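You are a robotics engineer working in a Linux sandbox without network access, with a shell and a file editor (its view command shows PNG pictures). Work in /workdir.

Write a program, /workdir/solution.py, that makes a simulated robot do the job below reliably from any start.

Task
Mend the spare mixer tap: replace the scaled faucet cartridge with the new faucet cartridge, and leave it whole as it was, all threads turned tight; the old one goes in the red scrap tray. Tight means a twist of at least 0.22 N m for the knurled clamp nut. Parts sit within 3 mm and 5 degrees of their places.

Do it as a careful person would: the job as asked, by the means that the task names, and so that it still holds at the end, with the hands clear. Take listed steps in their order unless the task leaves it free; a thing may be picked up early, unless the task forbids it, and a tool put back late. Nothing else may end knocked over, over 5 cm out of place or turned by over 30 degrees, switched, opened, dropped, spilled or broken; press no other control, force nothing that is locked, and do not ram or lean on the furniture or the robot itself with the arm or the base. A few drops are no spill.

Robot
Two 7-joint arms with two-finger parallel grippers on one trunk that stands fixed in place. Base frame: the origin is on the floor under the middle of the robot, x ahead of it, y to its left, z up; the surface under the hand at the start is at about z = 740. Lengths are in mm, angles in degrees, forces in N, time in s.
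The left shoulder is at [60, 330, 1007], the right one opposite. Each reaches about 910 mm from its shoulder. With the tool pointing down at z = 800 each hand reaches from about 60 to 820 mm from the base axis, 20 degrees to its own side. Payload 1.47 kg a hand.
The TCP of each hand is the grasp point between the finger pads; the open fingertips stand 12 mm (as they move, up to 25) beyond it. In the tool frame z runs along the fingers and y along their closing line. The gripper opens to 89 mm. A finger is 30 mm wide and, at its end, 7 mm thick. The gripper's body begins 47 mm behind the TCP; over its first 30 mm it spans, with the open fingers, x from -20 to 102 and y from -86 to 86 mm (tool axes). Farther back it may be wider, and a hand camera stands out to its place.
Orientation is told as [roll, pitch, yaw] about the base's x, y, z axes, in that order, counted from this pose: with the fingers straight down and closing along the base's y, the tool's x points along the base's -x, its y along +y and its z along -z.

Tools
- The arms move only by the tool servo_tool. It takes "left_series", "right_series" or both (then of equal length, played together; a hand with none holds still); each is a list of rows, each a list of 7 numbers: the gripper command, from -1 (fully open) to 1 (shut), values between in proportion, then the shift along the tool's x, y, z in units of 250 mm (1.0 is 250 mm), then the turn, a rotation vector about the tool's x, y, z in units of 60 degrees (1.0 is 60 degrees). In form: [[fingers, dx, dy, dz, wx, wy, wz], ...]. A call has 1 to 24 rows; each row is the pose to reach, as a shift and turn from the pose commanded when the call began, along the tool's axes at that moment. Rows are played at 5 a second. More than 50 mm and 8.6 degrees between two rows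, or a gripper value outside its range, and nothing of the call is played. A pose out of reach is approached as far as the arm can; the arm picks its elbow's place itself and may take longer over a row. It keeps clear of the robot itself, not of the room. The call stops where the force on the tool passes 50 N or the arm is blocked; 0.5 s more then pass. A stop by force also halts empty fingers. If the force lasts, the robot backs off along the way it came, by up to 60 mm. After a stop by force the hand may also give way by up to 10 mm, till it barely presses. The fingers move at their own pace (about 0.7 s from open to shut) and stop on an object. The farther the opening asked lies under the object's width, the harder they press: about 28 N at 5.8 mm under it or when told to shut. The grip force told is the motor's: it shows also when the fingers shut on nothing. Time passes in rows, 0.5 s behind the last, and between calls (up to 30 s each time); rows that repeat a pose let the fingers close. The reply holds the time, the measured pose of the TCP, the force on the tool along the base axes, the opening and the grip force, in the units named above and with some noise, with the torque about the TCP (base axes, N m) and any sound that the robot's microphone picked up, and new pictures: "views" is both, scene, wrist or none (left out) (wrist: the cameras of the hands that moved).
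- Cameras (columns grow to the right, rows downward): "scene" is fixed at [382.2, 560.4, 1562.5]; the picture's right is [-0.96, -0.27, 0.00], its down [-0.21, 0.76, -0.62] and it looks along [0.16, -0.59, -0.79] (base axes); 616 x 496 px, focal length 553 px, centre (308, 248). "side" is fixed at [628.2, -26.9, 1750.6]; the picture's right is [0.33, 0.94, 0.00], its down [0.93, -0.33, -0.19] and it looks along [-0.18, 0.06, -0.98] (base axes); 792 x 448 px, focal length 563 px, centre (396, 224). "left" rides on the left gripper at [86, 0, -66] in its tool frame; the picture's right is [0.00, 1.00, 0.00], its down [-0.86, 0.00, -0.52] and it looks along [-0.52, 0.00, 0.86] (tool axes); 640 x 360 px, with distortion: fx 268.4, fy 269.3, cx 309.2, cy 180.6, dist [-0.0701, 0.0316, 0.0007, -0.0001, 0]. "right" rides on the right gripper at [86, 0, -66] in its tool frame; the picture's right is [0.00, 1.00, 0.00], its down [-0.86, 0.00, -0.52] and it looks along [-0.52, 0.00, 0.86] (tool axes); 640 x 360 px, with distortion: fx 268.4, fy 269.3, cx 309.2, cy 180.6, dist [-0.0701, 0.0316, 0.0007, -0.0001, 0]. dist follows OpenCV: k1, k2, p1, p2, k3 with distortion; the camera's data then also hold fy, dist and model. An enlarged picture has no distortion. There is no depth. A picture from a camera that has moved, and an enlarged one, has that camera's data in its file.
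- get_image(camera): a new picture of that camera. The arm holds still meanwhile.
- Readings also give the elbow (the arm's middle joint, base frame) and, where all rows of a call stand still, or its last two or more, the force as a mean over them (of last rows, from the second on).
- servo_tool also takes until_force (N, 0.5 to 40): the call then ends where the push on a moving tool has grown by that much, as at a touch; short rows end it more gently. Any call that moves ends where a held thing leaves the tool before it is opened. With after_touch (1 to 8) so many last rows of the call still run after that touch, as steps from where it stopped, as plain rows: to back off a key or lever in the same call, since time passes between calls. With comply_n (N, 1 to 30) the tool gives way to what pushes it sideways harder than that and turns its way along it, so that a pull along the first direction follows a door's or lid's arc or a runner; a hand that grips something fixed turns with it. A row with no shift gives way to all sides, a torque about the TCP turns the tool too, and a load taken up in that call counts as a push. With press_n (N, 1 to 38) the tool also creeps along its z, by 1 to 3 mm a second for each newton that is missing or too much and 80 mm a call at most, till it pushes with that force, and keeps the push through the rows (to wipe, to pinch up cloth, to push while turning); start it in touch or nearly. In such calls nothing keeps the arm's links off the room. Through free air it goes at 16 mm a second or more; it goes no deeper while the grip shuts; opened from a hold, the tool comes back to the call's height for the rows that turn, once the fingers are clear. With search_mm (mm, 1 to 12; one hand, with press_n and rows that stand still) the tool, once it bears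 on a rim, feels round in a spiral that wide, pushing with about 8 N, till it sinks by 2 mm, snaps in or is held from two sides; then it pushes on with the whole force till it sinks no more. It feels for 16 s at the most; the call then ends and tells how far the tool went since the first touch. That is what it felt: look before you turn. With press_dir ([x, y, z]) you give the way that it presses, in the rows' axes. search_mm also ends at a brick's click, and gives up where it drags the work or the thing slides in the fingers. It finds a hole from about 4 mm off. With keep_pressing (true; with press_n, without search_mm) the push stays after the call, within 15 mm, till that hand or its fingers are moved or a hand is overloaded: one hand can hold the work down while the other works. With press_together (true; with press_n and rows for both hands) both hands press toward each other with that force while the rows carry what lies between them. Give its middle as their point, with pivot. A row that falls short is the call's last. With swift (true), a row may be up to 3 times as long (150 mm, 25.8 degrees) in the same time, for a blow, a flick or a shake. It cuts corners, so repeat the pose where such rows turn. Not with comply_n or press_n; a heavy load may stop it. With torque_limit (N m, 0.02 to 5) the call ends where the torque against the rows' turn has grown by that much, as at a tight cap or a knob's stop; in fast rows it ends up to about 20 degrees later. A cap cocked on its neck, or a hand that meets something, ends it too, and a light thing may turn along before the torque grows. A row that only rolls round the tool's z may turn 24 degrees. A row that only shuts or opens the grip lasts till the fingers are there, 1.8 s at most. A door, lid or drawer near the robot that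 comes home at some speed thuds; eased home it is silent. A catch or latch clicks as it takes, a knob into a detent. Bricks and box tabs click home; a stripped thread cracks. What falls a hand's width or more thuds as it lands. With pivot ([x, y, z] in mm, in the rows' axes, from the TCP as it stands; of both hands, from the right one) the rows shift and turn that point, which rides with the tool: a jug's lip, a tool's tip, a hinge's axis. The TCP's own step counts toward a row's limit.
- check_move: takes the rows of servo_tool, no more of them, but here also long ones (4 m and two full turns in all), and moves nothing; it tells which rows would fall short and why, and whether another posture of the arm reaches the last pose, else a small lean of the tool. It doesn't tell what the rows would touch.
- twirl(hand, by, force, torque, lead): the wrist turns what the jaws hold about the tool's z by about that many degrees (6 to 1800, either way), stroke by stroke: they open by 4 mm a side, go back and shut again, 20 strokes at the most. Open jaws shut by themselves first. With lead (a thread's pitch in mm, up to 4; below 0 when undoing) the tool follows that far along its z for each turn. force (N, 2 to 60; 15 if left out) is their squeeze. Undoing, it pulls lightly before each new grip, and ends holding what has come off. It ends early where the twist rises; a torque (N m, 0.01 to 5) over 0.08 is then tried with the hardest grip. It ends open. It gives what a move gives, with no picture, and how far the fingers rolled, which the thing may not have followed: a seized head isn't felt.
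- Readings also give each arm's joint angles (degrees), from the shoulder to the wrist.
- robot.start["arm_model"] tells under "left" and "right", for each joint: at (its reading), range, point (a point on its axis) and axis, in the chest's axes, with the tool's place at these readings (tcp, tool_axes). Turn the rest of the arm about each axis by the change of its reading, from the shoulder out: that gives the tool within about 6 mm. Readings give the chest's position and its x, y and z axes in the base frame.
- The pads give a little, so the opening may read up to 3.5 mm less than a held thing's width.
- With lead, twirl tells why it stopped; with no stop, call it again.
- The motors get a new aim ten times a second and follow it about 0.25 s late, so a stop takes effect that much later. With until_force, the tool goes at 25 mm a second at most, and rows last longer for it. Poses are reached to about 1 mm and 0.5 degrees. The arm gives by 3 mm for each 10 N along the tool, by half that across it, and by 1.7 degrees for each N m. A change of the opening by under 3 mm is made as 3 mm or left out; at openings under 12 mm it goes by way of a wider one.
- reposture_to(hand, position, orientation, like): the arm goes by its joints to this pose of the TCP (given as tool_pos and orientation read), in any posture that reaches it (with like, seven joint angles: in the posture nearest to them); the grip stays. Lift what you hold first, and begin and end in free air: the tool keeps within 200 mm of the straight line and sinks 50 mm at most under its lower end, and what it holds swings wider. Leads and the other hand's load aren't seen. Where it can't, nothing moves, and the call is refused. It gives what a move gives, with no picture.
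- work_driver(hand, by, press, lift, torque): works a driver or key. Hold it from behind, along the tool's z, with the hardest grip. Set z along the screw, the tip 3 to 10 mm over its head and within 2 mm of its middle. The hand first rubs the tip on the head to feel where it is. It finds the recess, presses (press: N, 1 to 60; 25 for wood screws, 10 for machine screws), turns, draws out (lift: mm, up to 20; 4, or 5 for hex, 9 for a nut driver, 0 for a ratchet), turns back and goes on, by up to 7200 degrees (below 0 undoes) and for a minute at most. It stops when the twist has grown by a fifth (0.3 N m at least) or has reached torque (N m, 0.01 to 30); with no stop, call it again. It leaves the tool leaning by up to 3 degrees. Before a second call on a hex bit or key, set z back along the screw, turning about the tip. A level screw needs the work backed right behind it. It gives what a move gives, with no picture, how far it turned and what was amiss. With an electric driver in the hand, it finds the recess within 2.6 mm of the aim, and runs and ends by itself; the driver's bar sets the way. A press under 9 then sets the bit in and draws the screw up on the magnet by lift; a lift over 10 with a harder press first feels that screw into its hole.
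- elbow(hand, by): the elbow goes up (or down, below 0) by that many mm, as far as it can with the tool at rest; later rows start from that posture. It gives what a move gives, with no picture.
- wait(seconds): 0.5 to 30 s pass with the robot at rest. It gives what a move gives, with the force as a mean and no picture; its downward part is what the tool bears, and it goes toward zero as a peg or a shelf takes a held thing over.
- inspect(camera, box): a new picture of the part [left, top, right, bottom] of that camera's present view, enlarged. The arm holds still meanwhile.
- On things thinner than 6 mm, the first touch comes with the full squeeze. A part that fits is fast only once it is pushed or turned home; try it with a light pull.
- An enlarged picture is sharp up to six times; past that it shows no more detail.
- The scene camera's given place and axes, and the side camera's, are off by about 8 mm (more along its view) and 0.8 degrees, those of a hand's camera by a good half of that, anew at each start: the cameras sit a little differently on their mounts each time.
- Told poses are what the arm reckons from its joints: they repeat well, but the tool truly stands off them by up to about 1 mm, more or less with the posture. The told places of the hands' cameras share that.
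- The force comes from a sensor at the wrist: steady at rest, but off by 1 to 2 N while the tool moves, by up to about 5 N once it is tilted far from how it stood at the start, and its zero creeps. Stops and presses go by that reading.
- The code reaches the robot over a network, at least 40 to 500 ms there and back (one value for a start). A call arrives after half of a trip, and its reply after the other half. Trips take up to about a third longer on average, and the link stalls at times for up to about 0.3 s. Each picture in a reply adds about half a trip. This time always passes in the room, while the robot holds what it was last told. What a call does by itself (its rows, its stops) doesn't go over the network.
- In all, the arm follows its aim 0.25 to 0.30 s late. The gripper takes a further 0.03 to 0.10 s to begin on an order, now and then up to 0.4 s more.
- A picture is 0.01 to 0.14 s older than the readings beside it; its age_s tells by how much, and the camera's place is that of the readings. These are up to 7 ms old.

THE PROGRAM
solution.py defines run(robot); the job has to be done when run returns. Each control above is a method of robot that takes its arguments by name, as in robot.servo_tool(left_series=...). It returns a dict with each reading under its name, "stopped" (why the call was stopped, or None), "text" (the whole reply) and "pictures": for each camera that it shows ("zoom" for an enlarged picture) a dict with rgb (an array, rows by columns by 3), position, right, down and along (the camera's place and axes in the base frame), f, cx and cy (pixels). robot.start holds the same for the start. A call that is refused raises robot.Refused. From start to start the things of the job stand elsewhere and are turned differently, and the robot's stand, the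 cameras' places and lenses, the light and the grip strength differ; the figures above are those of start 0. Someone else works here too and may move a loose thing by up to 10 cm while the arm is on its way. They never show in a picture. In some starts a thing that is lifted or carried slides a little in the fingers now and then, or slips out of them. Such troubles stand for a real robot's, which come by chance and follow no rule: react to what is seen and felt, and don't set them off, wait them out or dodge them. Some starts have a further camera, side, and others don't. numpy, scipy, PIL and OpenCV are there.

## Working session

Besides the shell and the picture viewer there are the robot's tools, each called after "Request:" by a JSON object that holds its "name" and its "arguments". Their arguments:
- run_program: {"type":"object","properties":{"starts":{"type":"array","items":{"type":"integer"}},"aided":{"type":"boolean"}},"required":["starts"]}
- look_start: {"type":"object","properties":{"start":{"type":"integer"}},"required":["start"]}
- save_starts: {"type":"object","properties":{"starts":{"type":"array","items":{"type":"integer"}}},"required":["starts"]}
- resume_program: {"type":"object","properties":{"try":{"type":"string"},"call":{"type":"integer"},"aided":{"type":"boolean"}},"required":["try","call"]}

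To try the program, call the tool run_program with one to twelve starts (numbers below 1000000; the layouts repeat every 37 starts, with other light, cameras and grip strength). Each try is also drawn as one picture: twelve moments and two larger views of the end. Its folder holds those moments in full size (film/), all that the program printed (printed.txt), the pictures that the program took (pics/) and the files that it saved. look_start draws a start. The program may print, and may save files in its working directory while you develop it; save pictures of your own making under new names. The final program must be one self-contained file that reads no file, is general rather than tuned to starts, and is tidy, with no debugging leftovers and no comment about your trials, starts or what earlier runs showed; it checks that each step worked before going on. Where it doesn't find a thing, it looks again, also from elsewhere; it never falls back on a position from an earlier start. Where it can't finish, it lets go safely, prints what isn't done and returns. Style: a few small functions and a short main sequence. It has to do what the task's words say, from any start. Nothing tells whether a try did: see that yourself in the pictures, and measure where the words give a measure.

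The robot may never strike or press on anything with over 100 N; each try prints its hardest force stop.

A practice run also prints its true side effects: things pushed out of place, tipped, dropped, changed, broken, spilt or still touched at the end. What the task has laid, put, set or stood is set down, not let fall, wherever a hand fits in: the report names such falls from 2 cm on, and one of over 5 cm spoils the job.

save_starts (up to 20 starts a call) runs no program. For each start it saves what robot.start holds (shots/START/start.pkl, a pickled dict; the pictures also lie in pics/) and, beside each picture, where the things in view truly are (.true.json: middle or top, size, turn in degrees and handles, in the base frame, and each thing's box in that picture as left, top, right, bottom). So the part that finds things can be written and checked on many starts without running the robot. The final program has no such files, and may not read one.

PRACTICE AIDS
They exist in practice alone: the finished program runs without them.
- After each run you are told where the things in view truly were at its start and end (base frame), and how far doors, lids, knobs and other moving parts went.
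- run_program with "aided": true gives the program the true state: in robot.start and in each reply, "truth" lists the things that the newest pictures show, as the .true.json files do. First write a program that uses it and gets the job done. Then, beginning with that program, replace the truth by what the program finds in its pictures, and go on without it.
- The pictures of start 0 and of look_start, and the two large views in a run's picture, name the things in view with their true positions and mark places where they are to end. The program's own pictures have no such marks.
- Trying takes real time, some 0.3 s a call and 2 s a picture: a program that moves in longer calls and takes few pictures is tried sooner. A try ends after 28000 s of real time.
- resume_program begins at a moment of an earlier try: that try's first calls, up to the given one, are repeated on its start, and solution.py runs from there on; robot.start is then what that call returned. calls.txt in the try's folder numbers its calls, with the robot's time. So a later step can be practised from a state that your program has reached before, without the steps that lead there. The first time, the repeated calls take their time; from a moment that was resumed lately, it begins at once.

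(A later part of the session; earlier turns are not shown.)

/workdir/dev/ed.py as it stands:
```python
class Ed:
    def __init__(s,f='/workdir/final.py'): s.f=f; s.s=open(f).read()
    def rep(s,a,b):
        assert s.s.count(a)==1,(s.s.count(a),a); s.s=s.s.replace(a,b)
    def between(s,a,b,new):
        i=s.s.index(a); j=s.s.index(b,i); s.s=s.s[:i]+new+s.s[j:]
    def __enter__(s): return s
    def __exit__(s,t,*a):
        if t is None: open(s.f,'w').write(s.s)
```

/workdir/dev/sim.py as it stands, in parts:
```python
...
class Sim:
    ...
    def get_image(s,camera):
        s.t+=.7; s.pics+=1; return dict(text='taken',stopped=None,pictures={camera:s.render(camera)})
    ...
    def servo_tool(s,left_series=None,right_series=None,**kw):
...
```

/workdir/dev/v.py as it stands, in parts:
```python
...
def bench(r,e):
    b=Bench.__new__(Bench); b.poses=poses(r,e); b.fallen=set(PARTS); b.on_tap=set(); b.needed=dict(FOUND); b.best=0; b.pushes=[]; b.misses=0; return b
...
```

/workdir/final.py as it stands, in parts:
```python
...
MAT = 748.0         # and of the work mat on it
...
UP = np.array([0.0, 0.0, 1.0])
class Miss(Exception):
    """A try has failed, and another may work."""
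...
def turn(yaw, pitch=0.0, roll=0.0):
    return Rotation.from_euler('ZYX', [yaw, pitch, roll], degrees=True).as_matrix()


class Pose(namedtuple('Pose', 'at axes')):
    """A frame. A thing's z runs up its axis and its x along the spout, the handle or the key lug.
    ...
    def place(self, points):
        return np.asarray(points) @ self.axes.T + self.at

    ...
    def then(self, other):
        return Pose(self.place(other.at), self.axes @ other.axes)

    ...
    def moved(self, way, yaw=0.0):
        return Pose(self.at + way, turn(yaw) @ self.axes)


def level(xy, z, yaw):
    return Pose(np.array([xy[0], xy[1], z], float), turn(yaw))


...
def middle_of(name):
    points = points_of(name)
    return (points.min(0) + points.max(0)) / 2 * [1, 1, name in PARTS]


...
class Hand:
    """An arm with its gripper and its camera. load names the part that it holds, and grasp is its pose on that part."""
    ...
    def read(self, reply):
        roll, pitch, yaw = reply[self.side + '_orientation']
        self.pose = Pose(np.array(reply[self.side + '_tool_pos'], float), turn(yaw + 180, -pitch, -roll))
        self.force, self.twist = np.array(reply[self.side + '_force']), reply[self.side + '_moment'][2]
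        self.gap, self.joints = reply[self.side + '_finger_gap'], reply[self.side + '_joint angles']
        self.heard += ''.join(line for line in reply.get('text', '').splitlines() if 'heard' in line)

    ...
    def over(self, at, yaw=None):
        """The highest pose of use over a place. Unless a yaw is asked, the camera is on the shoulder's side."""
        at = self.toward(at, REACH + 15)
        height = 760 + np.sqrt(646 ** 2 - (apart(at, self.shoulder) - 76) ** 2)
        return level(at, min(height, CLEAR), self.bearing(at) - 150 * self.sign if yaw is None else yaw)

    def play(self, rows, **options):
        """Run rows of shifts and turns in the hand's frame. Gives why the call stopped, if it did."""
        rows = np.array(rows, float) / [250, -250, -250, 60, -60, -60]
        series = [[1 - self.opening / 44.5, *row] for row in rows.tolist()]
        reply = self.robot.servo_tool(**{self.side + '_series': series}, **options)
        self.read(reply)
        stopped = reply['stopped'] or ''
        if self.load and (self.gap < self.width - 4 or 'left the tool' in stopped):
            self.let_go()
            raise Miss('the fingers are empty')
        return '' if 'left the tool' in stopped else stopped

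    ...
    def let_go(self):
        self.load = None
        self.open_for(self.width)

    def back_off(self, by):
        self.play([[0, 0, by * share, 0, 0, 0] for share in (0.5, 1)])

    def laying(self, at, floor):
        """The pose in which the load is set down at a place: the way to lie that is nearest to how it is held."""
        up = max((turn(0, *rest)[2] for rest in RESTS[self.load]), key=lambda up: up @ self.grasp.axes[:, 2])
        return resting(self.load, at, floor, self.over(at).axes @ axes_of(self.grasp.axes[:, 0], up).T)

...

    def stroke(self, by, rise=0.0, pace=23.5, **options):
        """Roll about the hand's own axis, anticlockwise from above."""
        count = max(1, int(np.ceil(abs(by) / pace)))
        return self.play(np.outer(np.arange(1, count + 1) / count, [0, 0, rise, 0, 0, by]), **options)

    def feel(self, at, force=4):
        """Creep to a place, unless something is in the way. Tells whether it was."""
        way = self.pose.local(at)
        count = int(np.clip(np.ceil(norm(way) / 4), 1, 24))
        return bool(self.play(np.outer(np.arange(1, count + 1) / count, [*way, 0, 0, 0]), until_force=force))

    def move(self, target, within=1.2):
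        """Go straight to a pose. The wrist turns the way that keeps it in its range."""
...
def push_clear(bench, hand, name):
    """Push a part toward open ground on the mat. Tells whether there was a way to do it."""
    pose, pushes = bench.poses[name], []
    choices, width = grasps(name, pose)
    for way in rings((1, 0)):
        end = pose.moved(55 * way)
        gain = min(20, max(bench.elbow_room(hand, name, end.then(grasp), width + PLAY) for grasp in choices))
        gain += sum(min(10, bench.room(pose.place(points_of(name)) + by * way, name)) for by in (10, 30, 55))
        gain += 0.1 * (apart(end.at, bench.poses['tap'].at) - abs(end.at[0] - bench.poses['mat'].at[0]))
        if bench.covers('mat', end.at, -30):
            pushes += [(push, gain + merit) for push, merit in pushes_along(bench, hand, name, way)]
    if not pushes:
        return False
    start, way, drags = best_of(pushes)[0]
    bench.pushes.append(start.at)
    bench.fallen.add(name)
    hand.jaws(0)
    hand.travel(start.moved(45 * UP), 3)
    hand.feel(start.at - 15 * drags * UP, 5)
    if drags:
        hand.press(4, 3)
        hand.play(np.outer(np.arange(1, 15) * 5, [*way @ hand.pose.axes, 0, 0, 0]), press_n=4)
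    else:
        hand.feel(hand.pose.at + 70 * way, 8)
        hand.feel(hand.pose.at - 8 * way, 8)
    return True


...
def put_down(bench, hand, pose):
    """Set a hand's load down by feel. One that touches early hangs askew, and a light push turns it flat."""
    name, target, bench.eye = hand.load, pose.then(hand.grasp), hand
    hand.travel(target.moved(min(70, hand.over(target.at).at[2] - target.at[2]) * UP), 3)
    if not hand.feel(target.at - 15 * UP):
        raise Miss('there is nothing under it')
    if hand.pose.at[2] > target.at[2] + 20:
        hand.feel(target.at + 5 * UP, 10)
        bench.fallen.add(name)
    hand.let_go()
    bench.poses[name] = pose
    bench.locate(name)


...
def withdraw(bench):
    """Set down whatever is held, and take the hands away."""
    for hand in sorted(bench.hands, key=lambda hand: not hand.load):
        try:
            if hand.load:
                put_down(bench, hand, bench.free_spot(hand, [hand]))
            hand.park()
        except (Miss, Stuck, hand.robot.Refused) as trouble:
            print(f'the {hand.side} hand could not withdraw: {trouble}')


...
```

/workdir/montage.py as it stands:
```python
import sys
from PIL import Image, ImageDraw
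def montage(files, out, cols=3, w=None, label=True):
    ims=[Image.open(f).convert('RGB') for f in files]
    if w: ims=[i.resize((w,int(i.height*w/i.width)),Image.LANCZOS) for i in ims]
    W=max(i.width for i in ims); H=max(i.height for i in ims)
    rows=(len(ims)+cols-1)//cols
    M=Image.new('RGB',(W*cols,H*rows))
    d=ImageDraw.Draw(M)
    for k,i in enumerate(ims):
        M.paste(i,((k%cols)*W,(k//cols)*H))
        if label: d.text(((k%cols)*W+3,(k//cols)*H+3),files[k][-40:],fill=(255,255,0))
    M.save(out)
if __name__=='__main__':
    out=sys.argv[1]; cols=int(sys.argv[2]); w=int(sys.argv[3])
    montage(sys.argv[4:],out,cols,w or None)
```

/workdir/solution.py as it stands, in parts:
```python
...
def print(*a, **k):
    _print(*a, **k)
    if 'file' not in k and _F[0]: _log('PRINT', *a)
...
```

View /workdir/tmp/m.png

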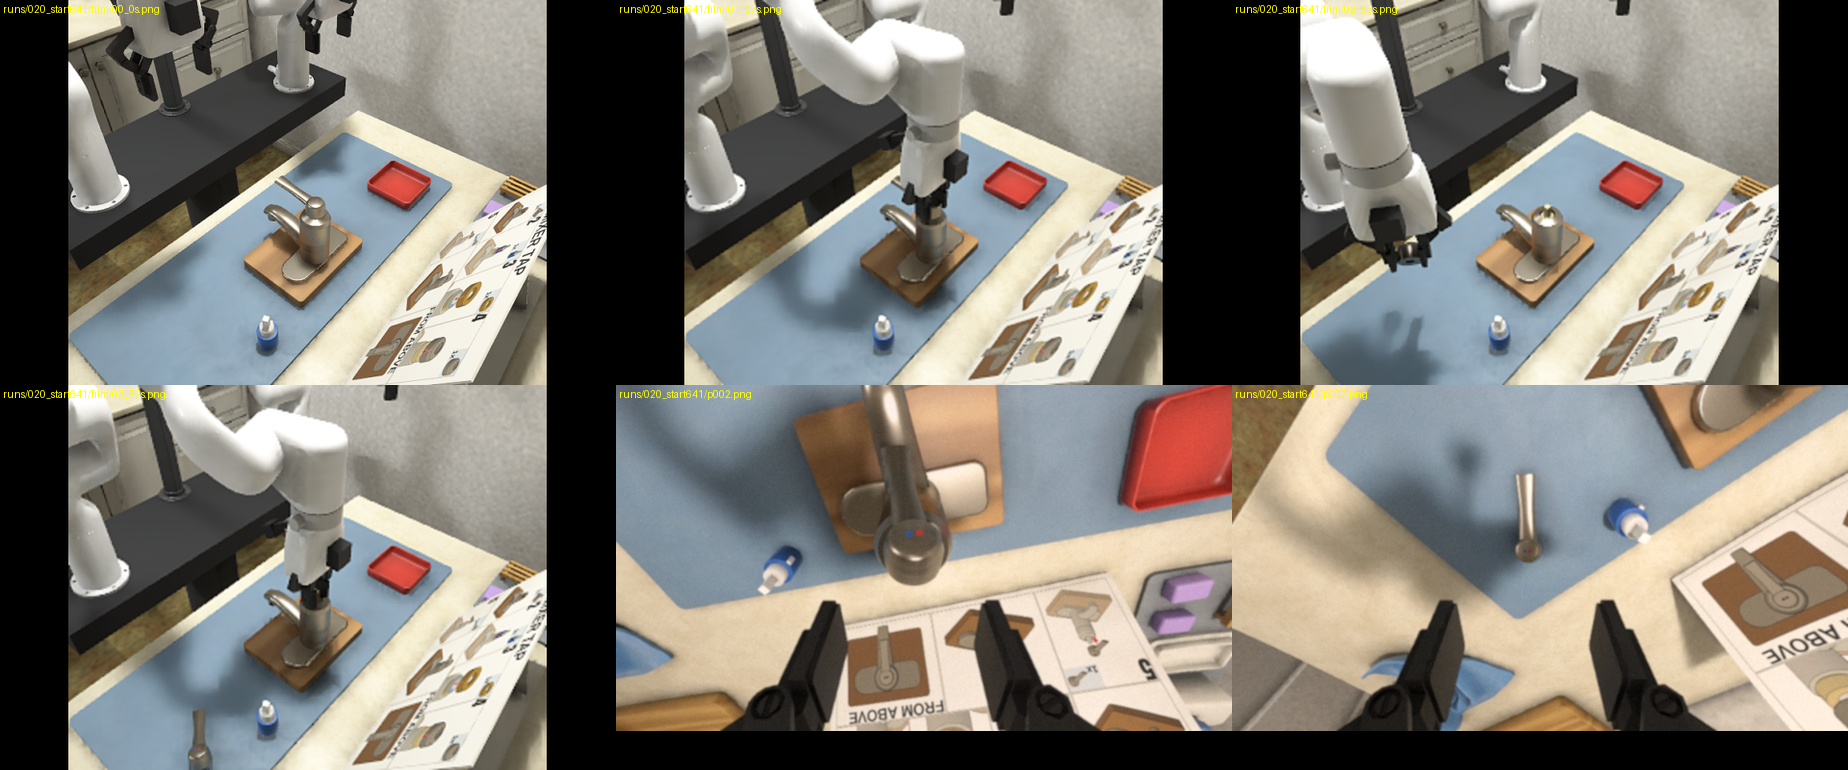

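```bash
cd /workdir && sed -n 26,34p runs/020_start641/calls.txt | cut -c1-200; cat > dev/hang.py <<'EOF'


def run(robot):
    from PIL import Image
    hand = Hand.__new__(Hand)
    hand.robot, hand.side, hand.sign, hand.shoulder = robot, 'right', -1, np.array([60.0, -330.0])
    hand.load, hand.opening, hand.width, hand.heard, hand.cramped = 'lever', 0, 35, '', False
    hand.read(robot.start)
    n = [0]

    def shot(tag):
        print(tag, hand.pose.at.round(1), hand.force, hand.gap)
        for cam in ('scene', 'right'):
            Image.fromarray(robot.get_image(camera=cam)['pictures'][cam]['rgb']).save(f'h{n[0]}_{cam}.png')
        n[0] += 1
    target = Pose(np.array([508.9, -409.7, 780.0]), turn(-38.5 + 180, 20, 0))
    shot('start')
    hand.move(target.moved(90 * UP), 3)
    print(hand.feel(target.at - 15 * UP))
    shot('touch')
    away = -33 * turn(-38.5 + 180)[:, 0]
    print(hand.play(np.outer(np.arange(1, 25) / 24, [*2 * away @ hand.pose.axes, 0, 0, 0]), press_n=5, press_dir=(-UP @ hand.pose.axes * [1, -1, -1]).tolist()))
    shot('drawn')
    print(hand.feel(target.at + 2 * away + 5 * UP, 10))
    shot('down')
    hand.let_go()
    hand.back_off(50)
    shot('end')
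EOF
cat final.py dev/hang.py > solution.py
```

```text
26 46.5 s servo_tool
27 49.2 s servo_tool
28 52.7 s servo_tool
29 54.4 s servo_tool
30 55.5 s servo_tool
31 56.6 s servo_tool
32 57.8 s servo_tool
33 59.3 s servo_tool
34 60.7 s servo_tool
```

Request:
{"name": "resume_program", "arguments": {"try": "020_start641", "call": 28}}

```text
start 641: the program ran to its end; ended at 72 s after 16 calls; force stops 0; side effects: none; picture: runs/021_start641/film.png
truly, at the start (base frame, mm): new faucet cartridge middle [605.0, -345.0, 784.0], turned 24.0 degrees; faucet dome middle [558.0, -170.0, 869.0], turned -90.0 degrees; spare faucet lever middle [524.0, -170.0, 906.0], turned -90.0 degrees; scaled faucet cartridge middle [559.0, -170.0, 868.0], turned -90.0 degrees; scrap top [568.0, 120.0, 752.0], turned -90.0 degrees; red scrap tray middle [568.0, 120.0, 760.0], turned -90.0 degrees; spare mixer tap middle [523.0, -170.0, 807.0], turned -90.0 degrees; faucet board middle [498.0, -170.0, 744.0], turned -90.0 degrees
truly, at the end (base frame, mm): new faucet cartridge middle [605.0, -345.0, 784.0], turned 24.0 degrees; faucet dome middle [558.0, -170.0, 869.0], turned -90.0 degrees; spare faucet lever middle [531.0, -426.0, 757.0], turned -130.0 degrees; scaled faucet cartridge middle [560.0, -170.0, 868.0], turned -90.0 degrees; scrap top [568.0, 120.0, 752.0], turned -90.0 degrees; spare mixer tap middle [523.0, -170.0, 807.0], turned -90.0 degrees; faucet board middle [498.0, -170.0, 744.0], turned -90.0 degrees; blue guest towel middle [699.0, -802.0, 762.0], its own corners [[775.0, -899.0, 743.0], [679.0, -836.0, 743.0], [566.0, -839.0, 774.0], [756.0, -654.0, 747.0]], 30% lying open; faucet leaflet middle [830.0, -129.0, 873.0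], turned -88.0 degrees
start [ 508.2 -410.7  968.6] [ 0.   0.2 -1.1] 34.7
True
touch [ 509.6 -409.2  857.2] [ 0.4 -0.3  1. ] 34.7

drawn [ 560.9 -450.8  838.6] [0.3 0.1 0.5] 34.7
False
down [ 560.  -450.6  787.5] [-1.4 -0.2  4.6] 34.7
end [ 546.1 -439.4  830.7] [-0.6  0.   0.3] 60.9
```

```bash
cd /workdir && cp final.py solution.py; python montage.py tmp/m.png 5 420 runs/021_start641/h?_scene.png runs/021_start641/h?_right.png
```

```text
(no output)
```

View /workdir/tmp/m.png

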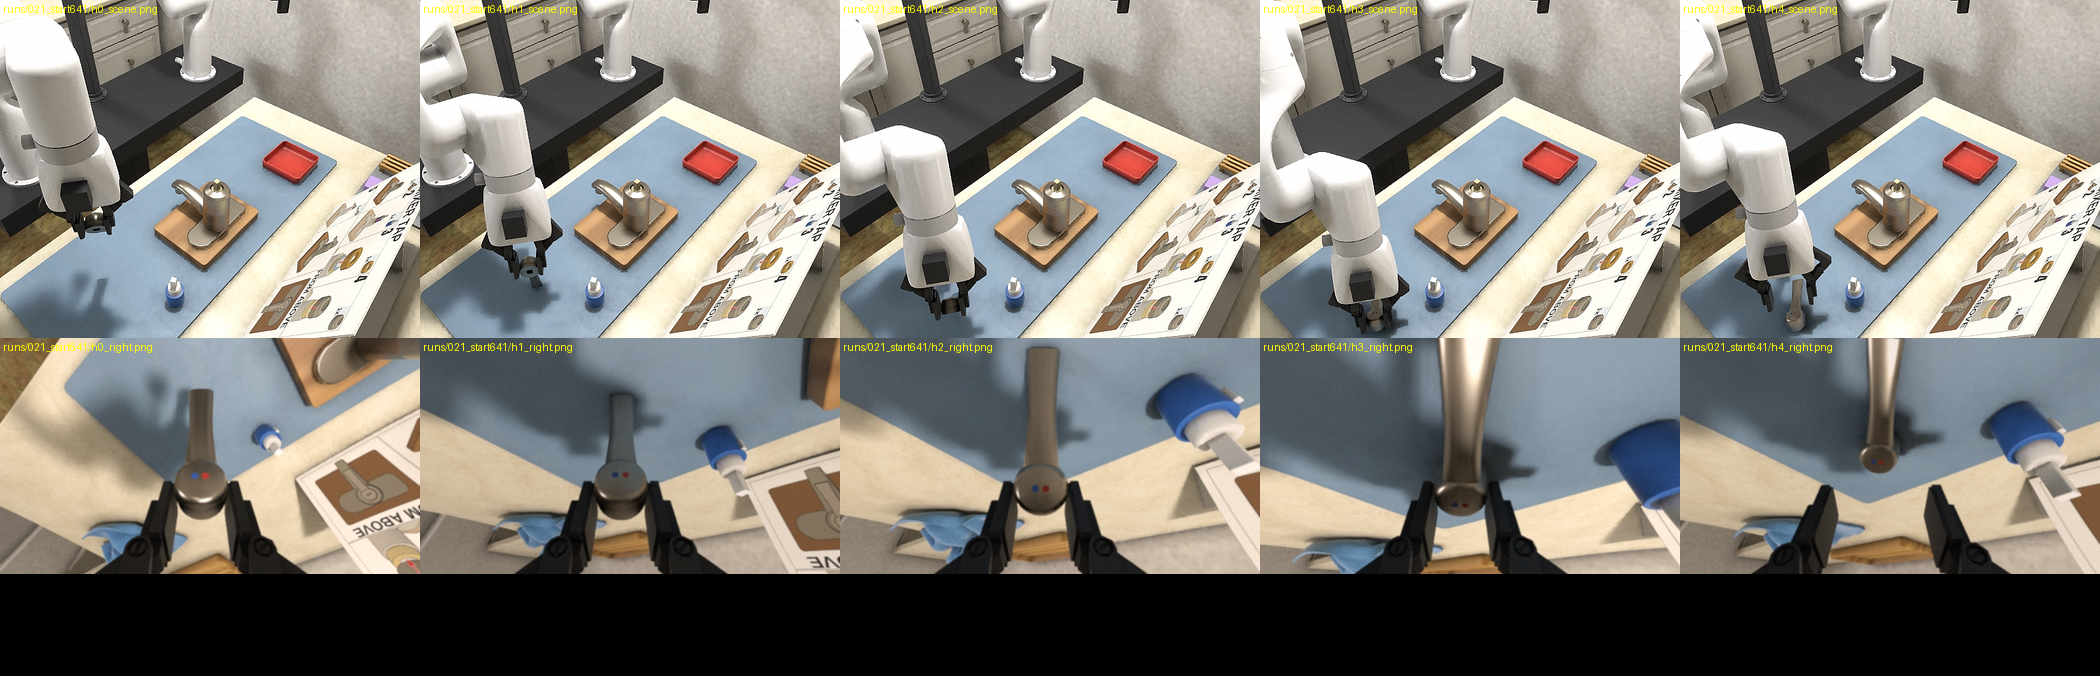

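```bash
cd /workdir/dev && cat > e5.py <<'EOF'
from ed import *
with Ed() as e:
    e.rep('''    def stroke(self, by,''','''    def drag(self, way):
        """Go sideways while pressing down lightly."""
        rows = np.outer(np.arange(1, 25) / 24, [*way @ self.pose.axes, 0, 0, 0])
        self.play(rows, press_n=5, press_dir=(UP @ self.pose.axes * [-1, 1, 1]).tolist())

    def stroke(self, by,''')
    e.rep('''        hand.play(np.outer(np.arange(1, 15) * 5, [*way @ hand.pose.axes, 0, 0, 0]), press_n=4)
''','''        hand.drag(70 * way)
''')
    e.rep('''    """Set a hand's load down by feel. One that touches early hangs askew, and a light push turns it flat."""''',
'''    """Set a hand's load down by feel. One that touches early hangs askew: it is stood on its end and drawn flat."""''')
    e.rep("min(70, hand.over(target.at)","min(90, hand.over(target.at)")
    e.rep('''        hand.feel(target.at + 5 * UP, 10)
        bench.fallen.add(name)
''','''        bench.fallen.add(name)
        to_end = 2.5 * (pose.place(middle_of(name)) - target.at) * [1, 1, 0]
        hand.back_off(10)
        hand.feel(hand.pose.at + to_end)
        hand.feel(target.at + to_end)
        hand.drag(-to_end)
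        hand.feel(target.at, 10)
''')
EOF
python e5.py; cd ..; cat > dev/hang.py <<'EOF'


def run(robot):
    from PIL import Image
    hand = Hand.__new__(Hand)
    hand.robot, hand.side, hand.sign, hand.shoulder = robot, 'right', -1, np.array([60.0, -330.0])
    hand.load, hand.opening, hand.width, hand.heard, hand.cramped = 'lever', 0, 35, '', False
    hand.grasp = level((0, 0), 26.5, 0)
    hand.read(robot.start)
    n = [0]

    def shot(tag):
        print(tag, hand.pose.at.round(1), hand.force, hand.gap)
        Image.fromarray(robot.get_image(camera='scene')['pictures']['scene']['rgb']).save(f'h{n[0]}_scene.png')
        n[0] += 1
    play = hand.play

    def logged(rows, **options):
        out = play(rows, **options)
        shot(f'{len(rows)} {options} {out[:30]}')
        return out
    hand.play = logged

    class Fake:
        poses, fallen = {}, set()
        def park(self): pass
        def locate(self, name): hand.back_off(50)
    hand.other = Fake()
    pose = hand.laying(hand.pose.at + [22, -18, 0] + np.array([-44, 36, 0]), MAT)
    print('planned middle', pose.place(middle_of('lever')), 'target', pose.then(hand.grasp).at)
    put_down(Fake(), hand, pose)
EOF
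cat final.py dev/hang.py > solution.py
```

```text
(no output)
```

Request:
{"name": "resume_program", "arguments": {"try": "020_start641", "call": 28}}

```text
start 641: the program crashed; ended at 56 s after 3 calls; force stops 0; side effects: none; picture: runs/022_start641/film.png
truly, at the start (base frame, mm): new faucet cartridge middle [605.0, -345.0, 784.0], turned 24.0 degrees; faucet dome middle [558.0, -170.0, 869.0], turned -90.0 degrees; spare faucet lever middle [524.0, -170.0, 906.0], turned -90.0 degrees; scaled faucet cartridge middle [559.0, -170.0, 868.0], turned -90.0 degrees; scrap top [568.0, 120.0, 752.0], turned -90.0 degrees; red scrap tray middle [568.0, 120.0, 760.0], turned -90.0 degrees; spare mixer tap middle [523.0, -170.0, 807.0], turned -90.0 degrees; faucet board middle [498.0, -170.0, 744.0], turned -90.0 degrees
truly, at the end (base frame, mm): new faucet cartridge middle [605.0, -342.0, 784.0], turned 25.0 degrees; faucet dome middle [558.0, -170.0, 869.0], turned -90.0 degrees; spare faucet lever middle [561.0, -377.0, 760.0], turned 70.0 degrees; scaled faucet cartridge middle [560.0, -170.0, 868.0], turned -90.0 degrees; scrap top [568.0, 120.0, 752.0], turned -90.0 degrees; spare mixer tap middle [523.0, -170.0, 807.0], turned -90.0 degrees; faucet board middle [498.0, -170.0, 744.0], turned -90.0 degrees; faucet leaflet middle [830.0, -129.0, 873.0], turned -88.0 degrees; blue guest towel middle [699.0, -802.0, 762.0], its own corners [[775.0, -899.0, 743.0], [679.0, -836.0, 743.0], [566.0, -839.0, 774.0], [756.0, -654.0, 747.0]], 30% lying open
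planned middle [ 486.2        -392.8         757.34942844] target [ 507.37491455 -409.57228638  778.88720696]
1 {}  [ 507.2 -410.1  868.6] [-0.1  0.1  0.5] 61.2
Traceback (most recent call last):
  File "solution.py", line 1200, in run
    put_down(Fake(), hand, pose)
    ~~~~~~~~^^^^^^^^^^^^^^^^^^^^
  File "solution.py", line 865, in put_down
    hand.travel(target.moved(min(90, hand.over(target.at).at[2] - target.at[2]) * UP), 3)
    ~~~~~~~~~~~^^^^^^^^^^^^^^^^^^^^^^^^^^^^^^^^^^^^^^^^^^^^^^^^^^^^^^^^^^^^^^^^^^^^^^^^^^
  File "solution.py", line 546, in travel
    self.move(target, within)
    ~~~~~~~~~^^^^^^^^^^^^^^^^
  File "solution.py", line 501, in move
    if self.play(rows + rows[-1:]):
       ~~~~~~~~~^^^^^^^^^^^^^^^^^^
  File "solution.py", line 1188, in logged
    out = play(rows, **options)
  File "solution.py", line 431, in play
    raise Miss('the fingers are empty')
<run_path>.Miss: the fingers are empty
```

```bash
cd /workdir && sed -i "s/    pose = hand.laying(.*/    pose = Pose(np.array([508.9, -409.7, 780.0]), turn(-38.5 + 180, 20, 0)).then(level((0, 0), -26.5, 0))/" dev/hang.py && cat final.py dev/hang.py > solution.py
```

```text
(no output)
```

Request:
{"name": "resume_program", "arguments": {"try": "020_start641", "call": 28}}

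```text
start 641: the program ran to its end; ended at 79 s after 18 calls; force stops 0; side effects: none; picture: runs/023_start641/film.png
truly, at the start (base frame, mm): new faucet cartridge middle [605.0, -345.0, 784.0], turned 24.0 degrees; faucet dome middle [558.0, -170.0, 869.0], turned -90.0 degrees; spare faucet lever middle [524.0, -170.0, 906.0], turned -90.0 degrees; scaled faucet cartridge middle [559.0, -170.0, 868.0], turned -90.0 degrees; scrap top [568.0, 120.0, 752.0], turned -90.0 degrees; red scrap tray middle [568.0, 120.0, 760.0], turned -90.0 degrees; spare mixer tap middle [523.0, -170.0, 807.0], turned -90.0 degrees; faucet board middle [498.0, -170.0, 744.0], turned -90.0 degrees
truly, at the end (base frame, mm): new faucet cartridge middle [605.0, -345.0, 784.0], turned 24.0 degrees; faucet dome middle [558.0, -170.0, 869.0], turned -90.0 degrees; spare faucet lever middle [480.0, -385.0, 757.0], turned -131.0 degrees; scaled faucet cartridge middle [560.0, -170.0, 868.0], turned -90.0 degrees; scrap top [568.0, 120.0, 752.0], turned -90.0 degrees; spare mixer tap middle [523.0, -170.0, 807.0], turned -90.0 degrees; faucet board middle [498.0, -170.0, 744.0], turned -90.0 degrees; faucet leaflet middle [830.0, -129.0, 873.0], turned -88.0 degrees
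planned middle [ 487.75963144 -392.88419156  758.46222148] target [ 508.9 -409.7  780. ]
5 {}  [ 509.2 -409.6  869.9] [ 0.1  0.4 -0.7] 34.7
24 {'until_force': 4} stopped in row 6 (right hand): [ 509.7 -409.7  855.3] [ 0.2 -0.3  0.8] 34.7
2 {}  [ 506.6 -406.4  864.6] [-0.3  0.1 -0.3] 34.7
17 {'until_force': 4}  [ 453.2 -365.4  864.9] [ 0.3  0.  -0.3] 34.7
22 {'until_force': 4} stopped in row 5 (right hand): [ 454.1 -365.9  855.1] [0.8 0.2 0.8] 34.7
24 {'press_n': 5, 'press_dir': [0.34202014332566877, -0.0016400721862829676, 0.939691189552564]}  [ 506.3 -407.7  833.5] [ 0.2  0.2 -0.1] 34.7
14 {'until_force': 10}  [ 511.1 -411.5  784. ] [ 0.2 -2.7  7.5] 34.7
1 {}  [ 511.1 -411.2  784. ] [-0.1  0.1  0.4] 60.9
2 {}  [ 495.4 -398.3  826.8] [-0.3 -0.2  0.4] 60.9
```

```bash
cd /workdir/dev && cat > e6.py <<'EOF'
from ed import *
with Ed() as e:
    e.rep("        hand.feel(hand.pose.at + to_end)\n","        hand.move(hand.pose.moved(to_end), 3)\n")
    e.rep('''        reply = self.robot.servo_tool(**{self.side + '_series': series}, **options)
''','''        try:
            reply = self.robot.servo_tool(**{self.side + '_series': series}, **options)
        except self.robot.Refused as refusal:
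            raise Miss(f'a move was refused: {refusal}') from refusal
''')
    e.rep("        except (Miss, Stuck, hand.robot.Refused) as trouble:","        except (Miss, Stuck) as trouble:")
EOF
python e6.py; export OMP_NUM_THREADS=1; (python sim.py 3 "[('drop','lever',20,1,40,(-60,-240),0)]" | tail -4) & (python sim.py 6 "[('drop','new',20,1,40,(-100,-170),0)]" | tail -4); wait; cd ..; python -m py_compile final.py && cp final.py solution.py && cp final.py dev/final_run024.py; diff dev/final_run020.py final.py; awk 'length>130' final.py | wc -l
```

```text
535s cpu 16 fit dome [  0.   0. 104.] left
574s cpu 16 fit lever [ -0.   0. 142.] left
The tap is mended.
6 t 580 cpu 16 calls 259 pics 47 turned 1095 [('new', [0.0, -0.0, 0.0], 1), ('lever', [-0.1, 0.0, 0.0], 0)] old [0. 0. 4.]
426s cpu 15 fit dome [  0.   0. 104.] right
564s cpu 22 fit lever [  0.  -0. 142.] right
The tap is mended.
3 t 569 cpu 22 calls 255 pics 40 turned 1095 [('new', [-0.0, -0.0, 0.0], 0), ('lever', [0.1, -0.0, 0.0], 0)] old [ 0. -0.  4.]
426c426,429
<         reply = self.robot.servo_tool(**{self.side + '_series': series}, **options)
---
>         try:
>             reply = self.robot.servo_tool(**{self.side + '_series': series}, **options)
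>         except self.robot.Refused as refusal:
>             raise Miss(f'a move was refused: {refusal}') from refusal
470a474,478
>     def drag(self, way):
>         """Go sideways while pressing down lightly."""
>         rows = np.outer(np.arange(1, 25) / 24, [*way @ self.pose.axes, 0, 0, 0])
>         self.play(rows, press_n=5, press_dir=(UP @ self.pose.axes * [-1, 1, 1]).tolist())
> 
796c804
<         hand.play(np.outer(np.arange(1, 15) * 5, [*way @ hand.pose.axes, 0, 0, 0]), press_n=4)
---
>         hand.drag(70 * way)
858c866
<     """Set a hand's load down by feel. One that touches early hangs askew, and a light push turns it flat."""
---
>     """Set a hand's load down by feel. One that touches early hangs askew: it is stood on its end and drawn flat."""
860c868
<     hand.travel(target.moved(min(70, hand.over(target.at).at[2] - target.at[2]) * UP), 3)
---
>     hand.travel(target.moved(min(90, hand.over(target.at).at[2] - target.at[2]) * UP), 3)
864d871
<         hand.feel(target.at + 5 * UP, 10)
865a873,878
>         to_end = 2.5 * (pose.place(middle_of(name)) - target.at) * [1, 1, 0]
>         hand.back_off(10)
>         hand.move(hand.pose.moved(to_end), 3)
>         hand.feel(target.at + to_end)
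>         hand.drag(-to_end)
>         hand.feel(target.at, 10)
1143c1156
<         except (Miss, Stuck, hand.robot.Refused) as trouble:
---
>         except (Miss, Stuck) as trouble:
0
```

Request:
{"name": "run_program", "arguments": {"starts": [30,32,33,34,35,36,2003,3117,4251,5309,6488,7570], "aided": false}}

```text
start 30: the program ran to its end; ended at 505 s after 293 calls; force stops 0; side effects: none; picture: runs/024_start30/film.png
truly, at the start (base frame, mm): new faucet cartridge middle [650.0, -273.0, 784.0], turned -12.0 degrees; faucet dome middle [708.0, -120.0, 869.0], turned -90.0 degrees; spare faucet lever middle [674.0, -120.0, 906.0], turned -90.0 degrees; scrap top [718.0, 170.0, 752.0], turned -90.0 degrees
truly, at the end (base frame, mm): new faucet cartridge middle [710.0, -120.0, 868.0], turned -90.0 degrees; faucet dome middle [708.0, -120.0, 869.0], turned -89.0 degrees; spare faucet lever middle [674.0, -120.0, 906.0], turned -90.0 degrees; scaled faucet cartridge middle [716.0, 172.0, 788.0], turned -74.0 degrees; scrap top [718.0, 170.0, 752.0], turned -90.0 degrees
remove nut: the fingers are empty
The nut is tight at 0.49 N m.
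The tap is mended.

start 32: the program ran to its end; ended at 523 s after 284 calls; force stops 0; side effects: none; picture: runs/024_start32/film.png
truly, at the start (base frame, mm): new faucet cartridge middle [717.0, -228.0, 784.0], turned -138.0 degrees; faucet dome middle [658.0, -70.0, 869.0], turned -90.0 degrees; spare faucet lever middle [624.0, -70.0, 906.0], turned -90.0 degrees; scrap top [668.0, 220.0, 752.0], turned -90.0 degrees
truly, at the end (base frame, mm): new faucet cartridge middle [660.0, -70.0, 868.0], turned -90.0 degrees; faucet dome middle [659.0, -70.0, 869.0], turned -88.0 degrees; spare faucet lever middle [625.0, -70.0, 906.0], turned -89.0 degrees; scaled faucet cartridge middle [668.0, 219.0, 788.0], turned -71.0 degrees; scrap top [668.0, 220.0, 752.0], turned -90.0 degrees
The nut is tight at 0.59 N m.
The tap is mended.

start 33: the program ran to its end; ended at 352 s after 211 calls; force stops 0; side effects: none; picture: runs/024_start33/film.png
truly, at the start (base frame, mm): new faucet cartridge middle [646.0, -248.0, 784.0], turned -164.0 degrees; faucet dome middle [608.0, -70.0, 869.0], turned -90.0 degrees; spare faucet lever middle [574.0, -70.0, 906.0], turned -90.0 degrees; scrap top [618.0, 220.0, 752.0], turned -90.0 degrees
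truly, at the end (base frame, mm): new faucet cartridge middle [745.0, -280.0, 758.0], turned 4.0 degrees; knurled clamp nut middle [558.0, -232.0, 756.0], turned 14.0 degrees; faucet dome middle [479.0, -392.0, 764.0], turned -39.0 degrees; spare faucet lever middle [538.0, -312.0, 757.0], turned -118.0 degrees; scaled faucet cartridge middle [619.0, 219.0, 788.0], turned -71.0 degrees; scrap top [618.0, 220.0, 752.0], turned -90.0 degrees
fit new: the fingers are empty
fit new: there is no room to take it
fit new: there is no room to take it
fit new: there is no room to take it
fit new: there is no room to take it
fit new: there is no room to take it
fit new: there is no room to take it
fit new: there is no room to take it
fit new: there is no room to take it
fit new: there is no room to take it
fit new: there is no room to take it
fit new: there is no room to take it
fit new: there is no room to take it
fit new: there is no room to take it
fit new: there is no room to take it
Stopped: 15 tries have failed. Not done: fit new, fit nut, fit dome, fit lever

start 34: the program ran to its end; ended at 499 s after 278 calls; force stops 0; side effects: none; picture: runs/024_start34/film.png
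truly, at the start (base frame, mm): new faucet cartridge middle [575.0, -267.0, 784.0], turned 73.0 degrees; faucet dome middle [558.0, -20.0, 869.0], turned -90.0 degrees; spare faucet lever middle [524.0, -20.0, 906.0], turned -90.0 degrees; scrap top [568.0, 270.0, 752.0], turned -90.0 degrees; spare mixer tap middle [523.0, -20.0, 807.0], turned -90.0 degrees; faucet board middle [498.0, -20.0, 744.0], turned -90.0 degrees; red scrap tray middle [568.0, 270.0, 760.0], turned -90.0 degrees
truly, at the end (base frame, mm): new faucet cartridge middle [559.0, -21.0, 868.0], turned -90.0 degrees; faucet dome middle [557.0, -21.0, 869.0], turned -89.0 degrees; spare faucet lever middle [523.0, -21.0, 906.0], turned -90.0 degrees; scaled faucet cartridge middle [570.0, 271.0, 788.0], turned -67.0 degrees; scrap top [568.0, 270.0, 752.0], turned -90.0 degrees; red scrap tray middle [568.0, 270.0, 760.0], turned -90.0 degrees
The nut is tight at 0.68 N m.
The tap is mended.

start 35: the program ran to its end; ended at 580 s after 286 calls; force stops 0; side effects: none; picture: runs/024_start35/film.png
truly, at the start (base frame, mm): new faucet cartridge middle [538.0, -116.0, 784.0], turned -13.0 degrees; faucet dome middle [608.0, 30.0, 869.0], turned -90.0 degrees; spare faucet lever middle [574.0, 30.0, 906.0], turned -90.0 degrees; scrap top [618.0, 320.0, 752.0], turned -90.0 degrees; spare mixer tap middle [573.0, 30.0, 807.0], turned -90.0 degrees; faucet board middle [548.0, 30.0, 744.0], turned -90.0 degrees
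truly, at the end (base frame, mm): new faucet cartridge middle [610.0, 30.0, 868.0], turned -90.0 degrees; faucet dome middle [608.0, 30.0, 869.0], turned -89.0 degrees; spare faucet lever middle [574.0, 30.0, 906.0], turned -90.0 degrees; scaled faucet cartridge middle [618.0, 319.0, 788.0], turned -61.0 degrees; scrap top [618.0, 320.0, 752.0], turned -90.0 degrees; red scrap tray middle [618.0, 320.0, 760.0], turned -90.0 degrees
fit nut: it is not where it was
The nut is tight at 0.45 N m.
The tap is mended.

start 36: the program ran to its end; ended at 498 s after 268 calls; force stops 0; side effects: none; picture: runs/024_start36/film.png
truly, at the start (base frame, mm): new faucet cartridge middle [529.0, -332.0, 784.0], turned 63.0 degrees; faucet dome middle [608.0, -120.0, 869.0], turned -90.0 degrees; spare faucet lever middle [574.0, -120.0, 906.0], turned -90.0 degrees; scrap top [618.0, 170.0, 752.0], turned -90.0 degrees; spare mixer tap middle [573.0, -120.0, 807.0], turned -90.0 degrees; faucet board middle [548.0, -120.0, 744.0], turned -90.0 degrees; red scrap tray middle [618.0, 170.0, 760.0], turned -90.0 degrees
truly, at the end (base frame, mm): new faucet cartridge middle [610.0, -119.0, 868.0], turned -90.0 degrees; faucet dome middle [608.0, -120.0, 869.0], turned -89.0 degrees; spare faucet lever middle [574.0, -120.0, 906.0], turned -90.0 degrees; scaled faucet cartridge middle [620.0, 171.0, 788.0], turned -76.0 degrees; scrap top [618.0, 170.0, 752.0], turned -90.0 degrees
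The nut is tight at 0.60 N m.
The tap is mended.

start 2003: the program ran to its end; ended at 484 s after 286 calls; force stops 0; side effects: none; picture: runs/024_start2003/film.png
truly, at the start (base frame, mm): new faucet cartridge middle [622.0, -323.0, 784.0], turned 134.0 degrees; faucet dome middle [608.0, -120.0, 869.0], turned -90.0 degrees; spare faucet lever middle [574.0, -120.0, 906.0], turned -90.0 degrees; scrap top [618.0, 170.0, 752.0], turned -90.0 degrees
truly, at the end (base frame, mm): new faucet cartridge middle [610.0, -120.0, 868.0], turned -91.0 degrees; faucet dome middle [609.0, -120.0, 869.0], turned -90.0 degrees; spare faucet lever middle [575.0, -119.0, 906.0], turned -91.0 degrees; scaled faucet cartridge middle [616.0, 168.0, 788.0], turned -166.0 degrees; scrap top [618.0, 170.0, 752.0], turned -90.0 degrees
The nut is tight at 0.64 N m.
The tap is mended.

start 3117: the program ran to its end; ended at 496 s after 266 calls; force stops 0; side effects: none; picture: runs/024_start3117/film.png
truly, at the start (base frame, mm): new faucet cartridge middle [581.0, -323.0, 784.0], turned 101.0 degrees; faucet dome middle [608.0, -170.0, 869.0], turned -90.0 degrees; spare faucet lever middle [574.0, -170.0, 906.0], turned -90.0 degrees; scrap top [618.0, 120.0, 752.0], turned -90.0 degrees; spare mixer tap middle [573.0, -170.0, 807.0], turned -90.0 degrees; faucet board middle [548.0, -170.0, 744.0], turned -90.0 degrees
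truly, at the end (base frame, mm): new faucet cartridge middle [610.0, -170.0, 868.0], turned -91.0 degrees; faucet dome middle [609.0, -170.0, 869.0], turned -89.0 degrees; spare faucet lever middle [575.0, -169.0, 906.0], turned -92.0 degrees; scaled faucet cartridge middle [620.0, 121.0, 788.0], turned -81.0 degrees; scrap top [618.0, 120.0, 752.0], turned -90.0 degrees; faucet board middle [548.0, -170.0, 744.0], turned -90.0 degrees
The nut is tight at 0.43 N m.
The tap is mended.

start 4251: the program ran to its end; ended at 537 s after 286 calls; force stops 0; side effects: none; picture: runs/024_start4251/film.png
truly, at the start (base frame, mm): new faucet cartridge middle [646.0, -248.0, 784.0], turned -164.0 degrees; faucet dome middle [608.0, -70.0, 869.0], turned -90.0 degrees; spare faucet lever middle [574.0, -70.0, 906.0], turned -90.0 degrees; scrap top [618.0, 220.0, 752.0], turned -90.0 degrees; spare mixer tap middle [573.0, -70.0, 807.0], turned -90.0 degrees; faucet board middle [548.0, -70.0, 744.0], turned -90.0 degrees; red scrap tray middle [618.0, 220.0, 760.0], turned -90.0 degrees
truly, at the end (base frame, mm): new faucet cartridge middle [610.0, -69.0, 868.0], turned -90.0 degrees; faucet dome middle [609.0, -69.0, 869.0], turned -88.0 degrees; spare faucet lever middle [575.0, -70.0, 906.0], turned -89.0 degrees; scaled faucet cartridge middle [620.0, 223.0, 788.0], turned -71.0 degrees; scrap top [618.0, 220.0, 752.0], turned -90.0 degrees
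The nut is tight at 0.52 N m.
The tap is mended.

start 5309: the program ran to its end; ended at 687 s after 356 calls; force stops 0; side effects: none; picture: runs/024_start5309/film.png
truly, at the start (base frame, mm): new faucet cartridge middle [728.0, -337.0, 784.0], turned -179.0 degrees; faucet dome middle [658.0, -170.0, 869.0], turned -90.0 degrees; spare faucet lever middle [624.0, -170.0, 906.0], turned -90.0 degrees; scrap top [668.0, 120.0, 752.0], turned -90.0 degrees; red scrap tray middle [668.0, 120.0, 760.0], turned -90.0 degrees
truly, at the end (base frame, mm): new faucet cartridge middle [660.0, -170.0, 868.0], turned -89.0 degrees; faucet dome middle [659.0, -170.0, 869.0], turned -90.0 degrees; spare faucet lever middle [625.0, -170.0, 906.0], turned -89.0 degrees; scaled faucet cartridge middle [670.0, 119.0, 788.0], turned -79.0 degrees; scrap top [668.0, 120.0, 752.0], turned -90.0 degrees
remove lever: the fingers are empty
fit nut: it is not where it was
The nut is tight at 0.42 N m.
fit lever: the fingers are empty
The tap is mended.

start 6488: the program ran to its end; ended at 482 s after 272 calls; force stops 0; side effects: none; picture: runs/024_start6488/film.png
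truly, at the start (base frame, mm): new faucet cartridge middle [710.0, -271.0, 784.0], turned -151.0 degrees; faucet dome middle [708.0, -120.0, 869.0], turned -90.0 degrees; spare faucet lever middle [674.0, -120.0, 906.0], turned -90.0 degrees; scrap top [718.0, 170.0, 752.0], turned -90.0 degrees
truly, at the end (base frame, mm): new faucet cartridge middle [710.0, -119.0, 868.0], turned -90.0 degrees; faucet dome middle [708.0, -120.0, 869.0], turned -88.0 degrees; spare faucet lever middle [674.0, -119.0, 906.0], turned -90.0 degrees; scaled faucet cartridge middle [721.0, 169.0, 788.0], turned -73.0 degrees; scrap top [718.0, 170.0, 752.0], turned -90.0 degrees
The nut is tight at 0.42 N m.
The tap is mended.

start 7570: the program ran to its end; ended at 492 s after 272 calls; force stops 0; side effects: none; picture: runs/024_start7570/film.png
truly, at the start (base frame, mm): new faucet cartridge middle [606.0, -175.0, 784.0], turned 48.0 degrees; faucet dome middle [558.0, -20.0, 869.0], turned -90.0 degrees; spare faucet lever middle [524.0, -20.0, 906.0], turned -90.0 degrees; scrap top [568.0, 270.0, 752.0], turned -90.0 degrees; spare mixer tap middle [523.0, -20.0, 807.0], turned -90.0 degrees; faucet board middle [498.0, -20.0, 744.0], turned -90.0 degrees
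truly, at the end (base frame, mm): new faucet cartridge middle [559.0, -19.0, 868.0], turned -90.0 degrees; faucet dome middle [559.0, -19.0, 869.0], turned -90.0 degrees; spare faucet lever middle [524.0, -20.0, 906.0], turned -89.0 degrees; scaled faucet cartridge middle [571.0, 271.0, 788.0], turned -67.0 degrees; scrap top [568.0, 270.0, 752.0], turned -90.0 degrees; red scrap tray middle [568.0, 270.0, 760.0], turned -90.0 degrees
The nut is tight at 0.53 N m.
The tap is mended.
```

```bash
cd /workdir && ls runs/024_start33 runs/024_start33/pics | tail -60 | tr '\n' ' '; python - <<'EOF'
import glob
fs=sorted(glob.glob('/workdir/runs/024_start33/pics/*.png')); print(len(fs))
import subprocess
subprocess.run(['python','montage.py','tmp/m.png','3','640']+fs[-22:-14]+sorted(glob.glob('/workdir/runs/024_start33/film/*.png'))[-1:])
EOF
tail -62 runs/024_start33/calls.txt | tr '\n' ';'
```

```text
177_right.json 177_right.png 179_right.json 179_right.png 187_right.json 187_right.png 190_right.json 190_right.png 192_right.json 192_right.png 194_right.json 194_right.png 196_right.json 196_right.png 198_right.json 198_right.png 200_right.json 200_right.png 203_right.json 203_right.png 205_right.json 205_right.png 207_right.json 207_right.png 209_right.json 209_right.png 211_right.json 211_right.png 213_right.json 213_right.png 216_right.json 216_right.png 218_right.json 218_right.png 220_right.json 220_right.png 222_right.json 222_right.png 224_right.json 224_right.png 226_right.json 226_right.png 229_right.json 229_right.png 231_right.json 231_right.png 233_right.json 233_right.png 235_right.json 235_right.png 237_right.json 237_right.png 239_right.json 239_right.png 242_right.json 242_right.png 244_right.json 244_right.png 246_right.json 246_right.png 52
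```

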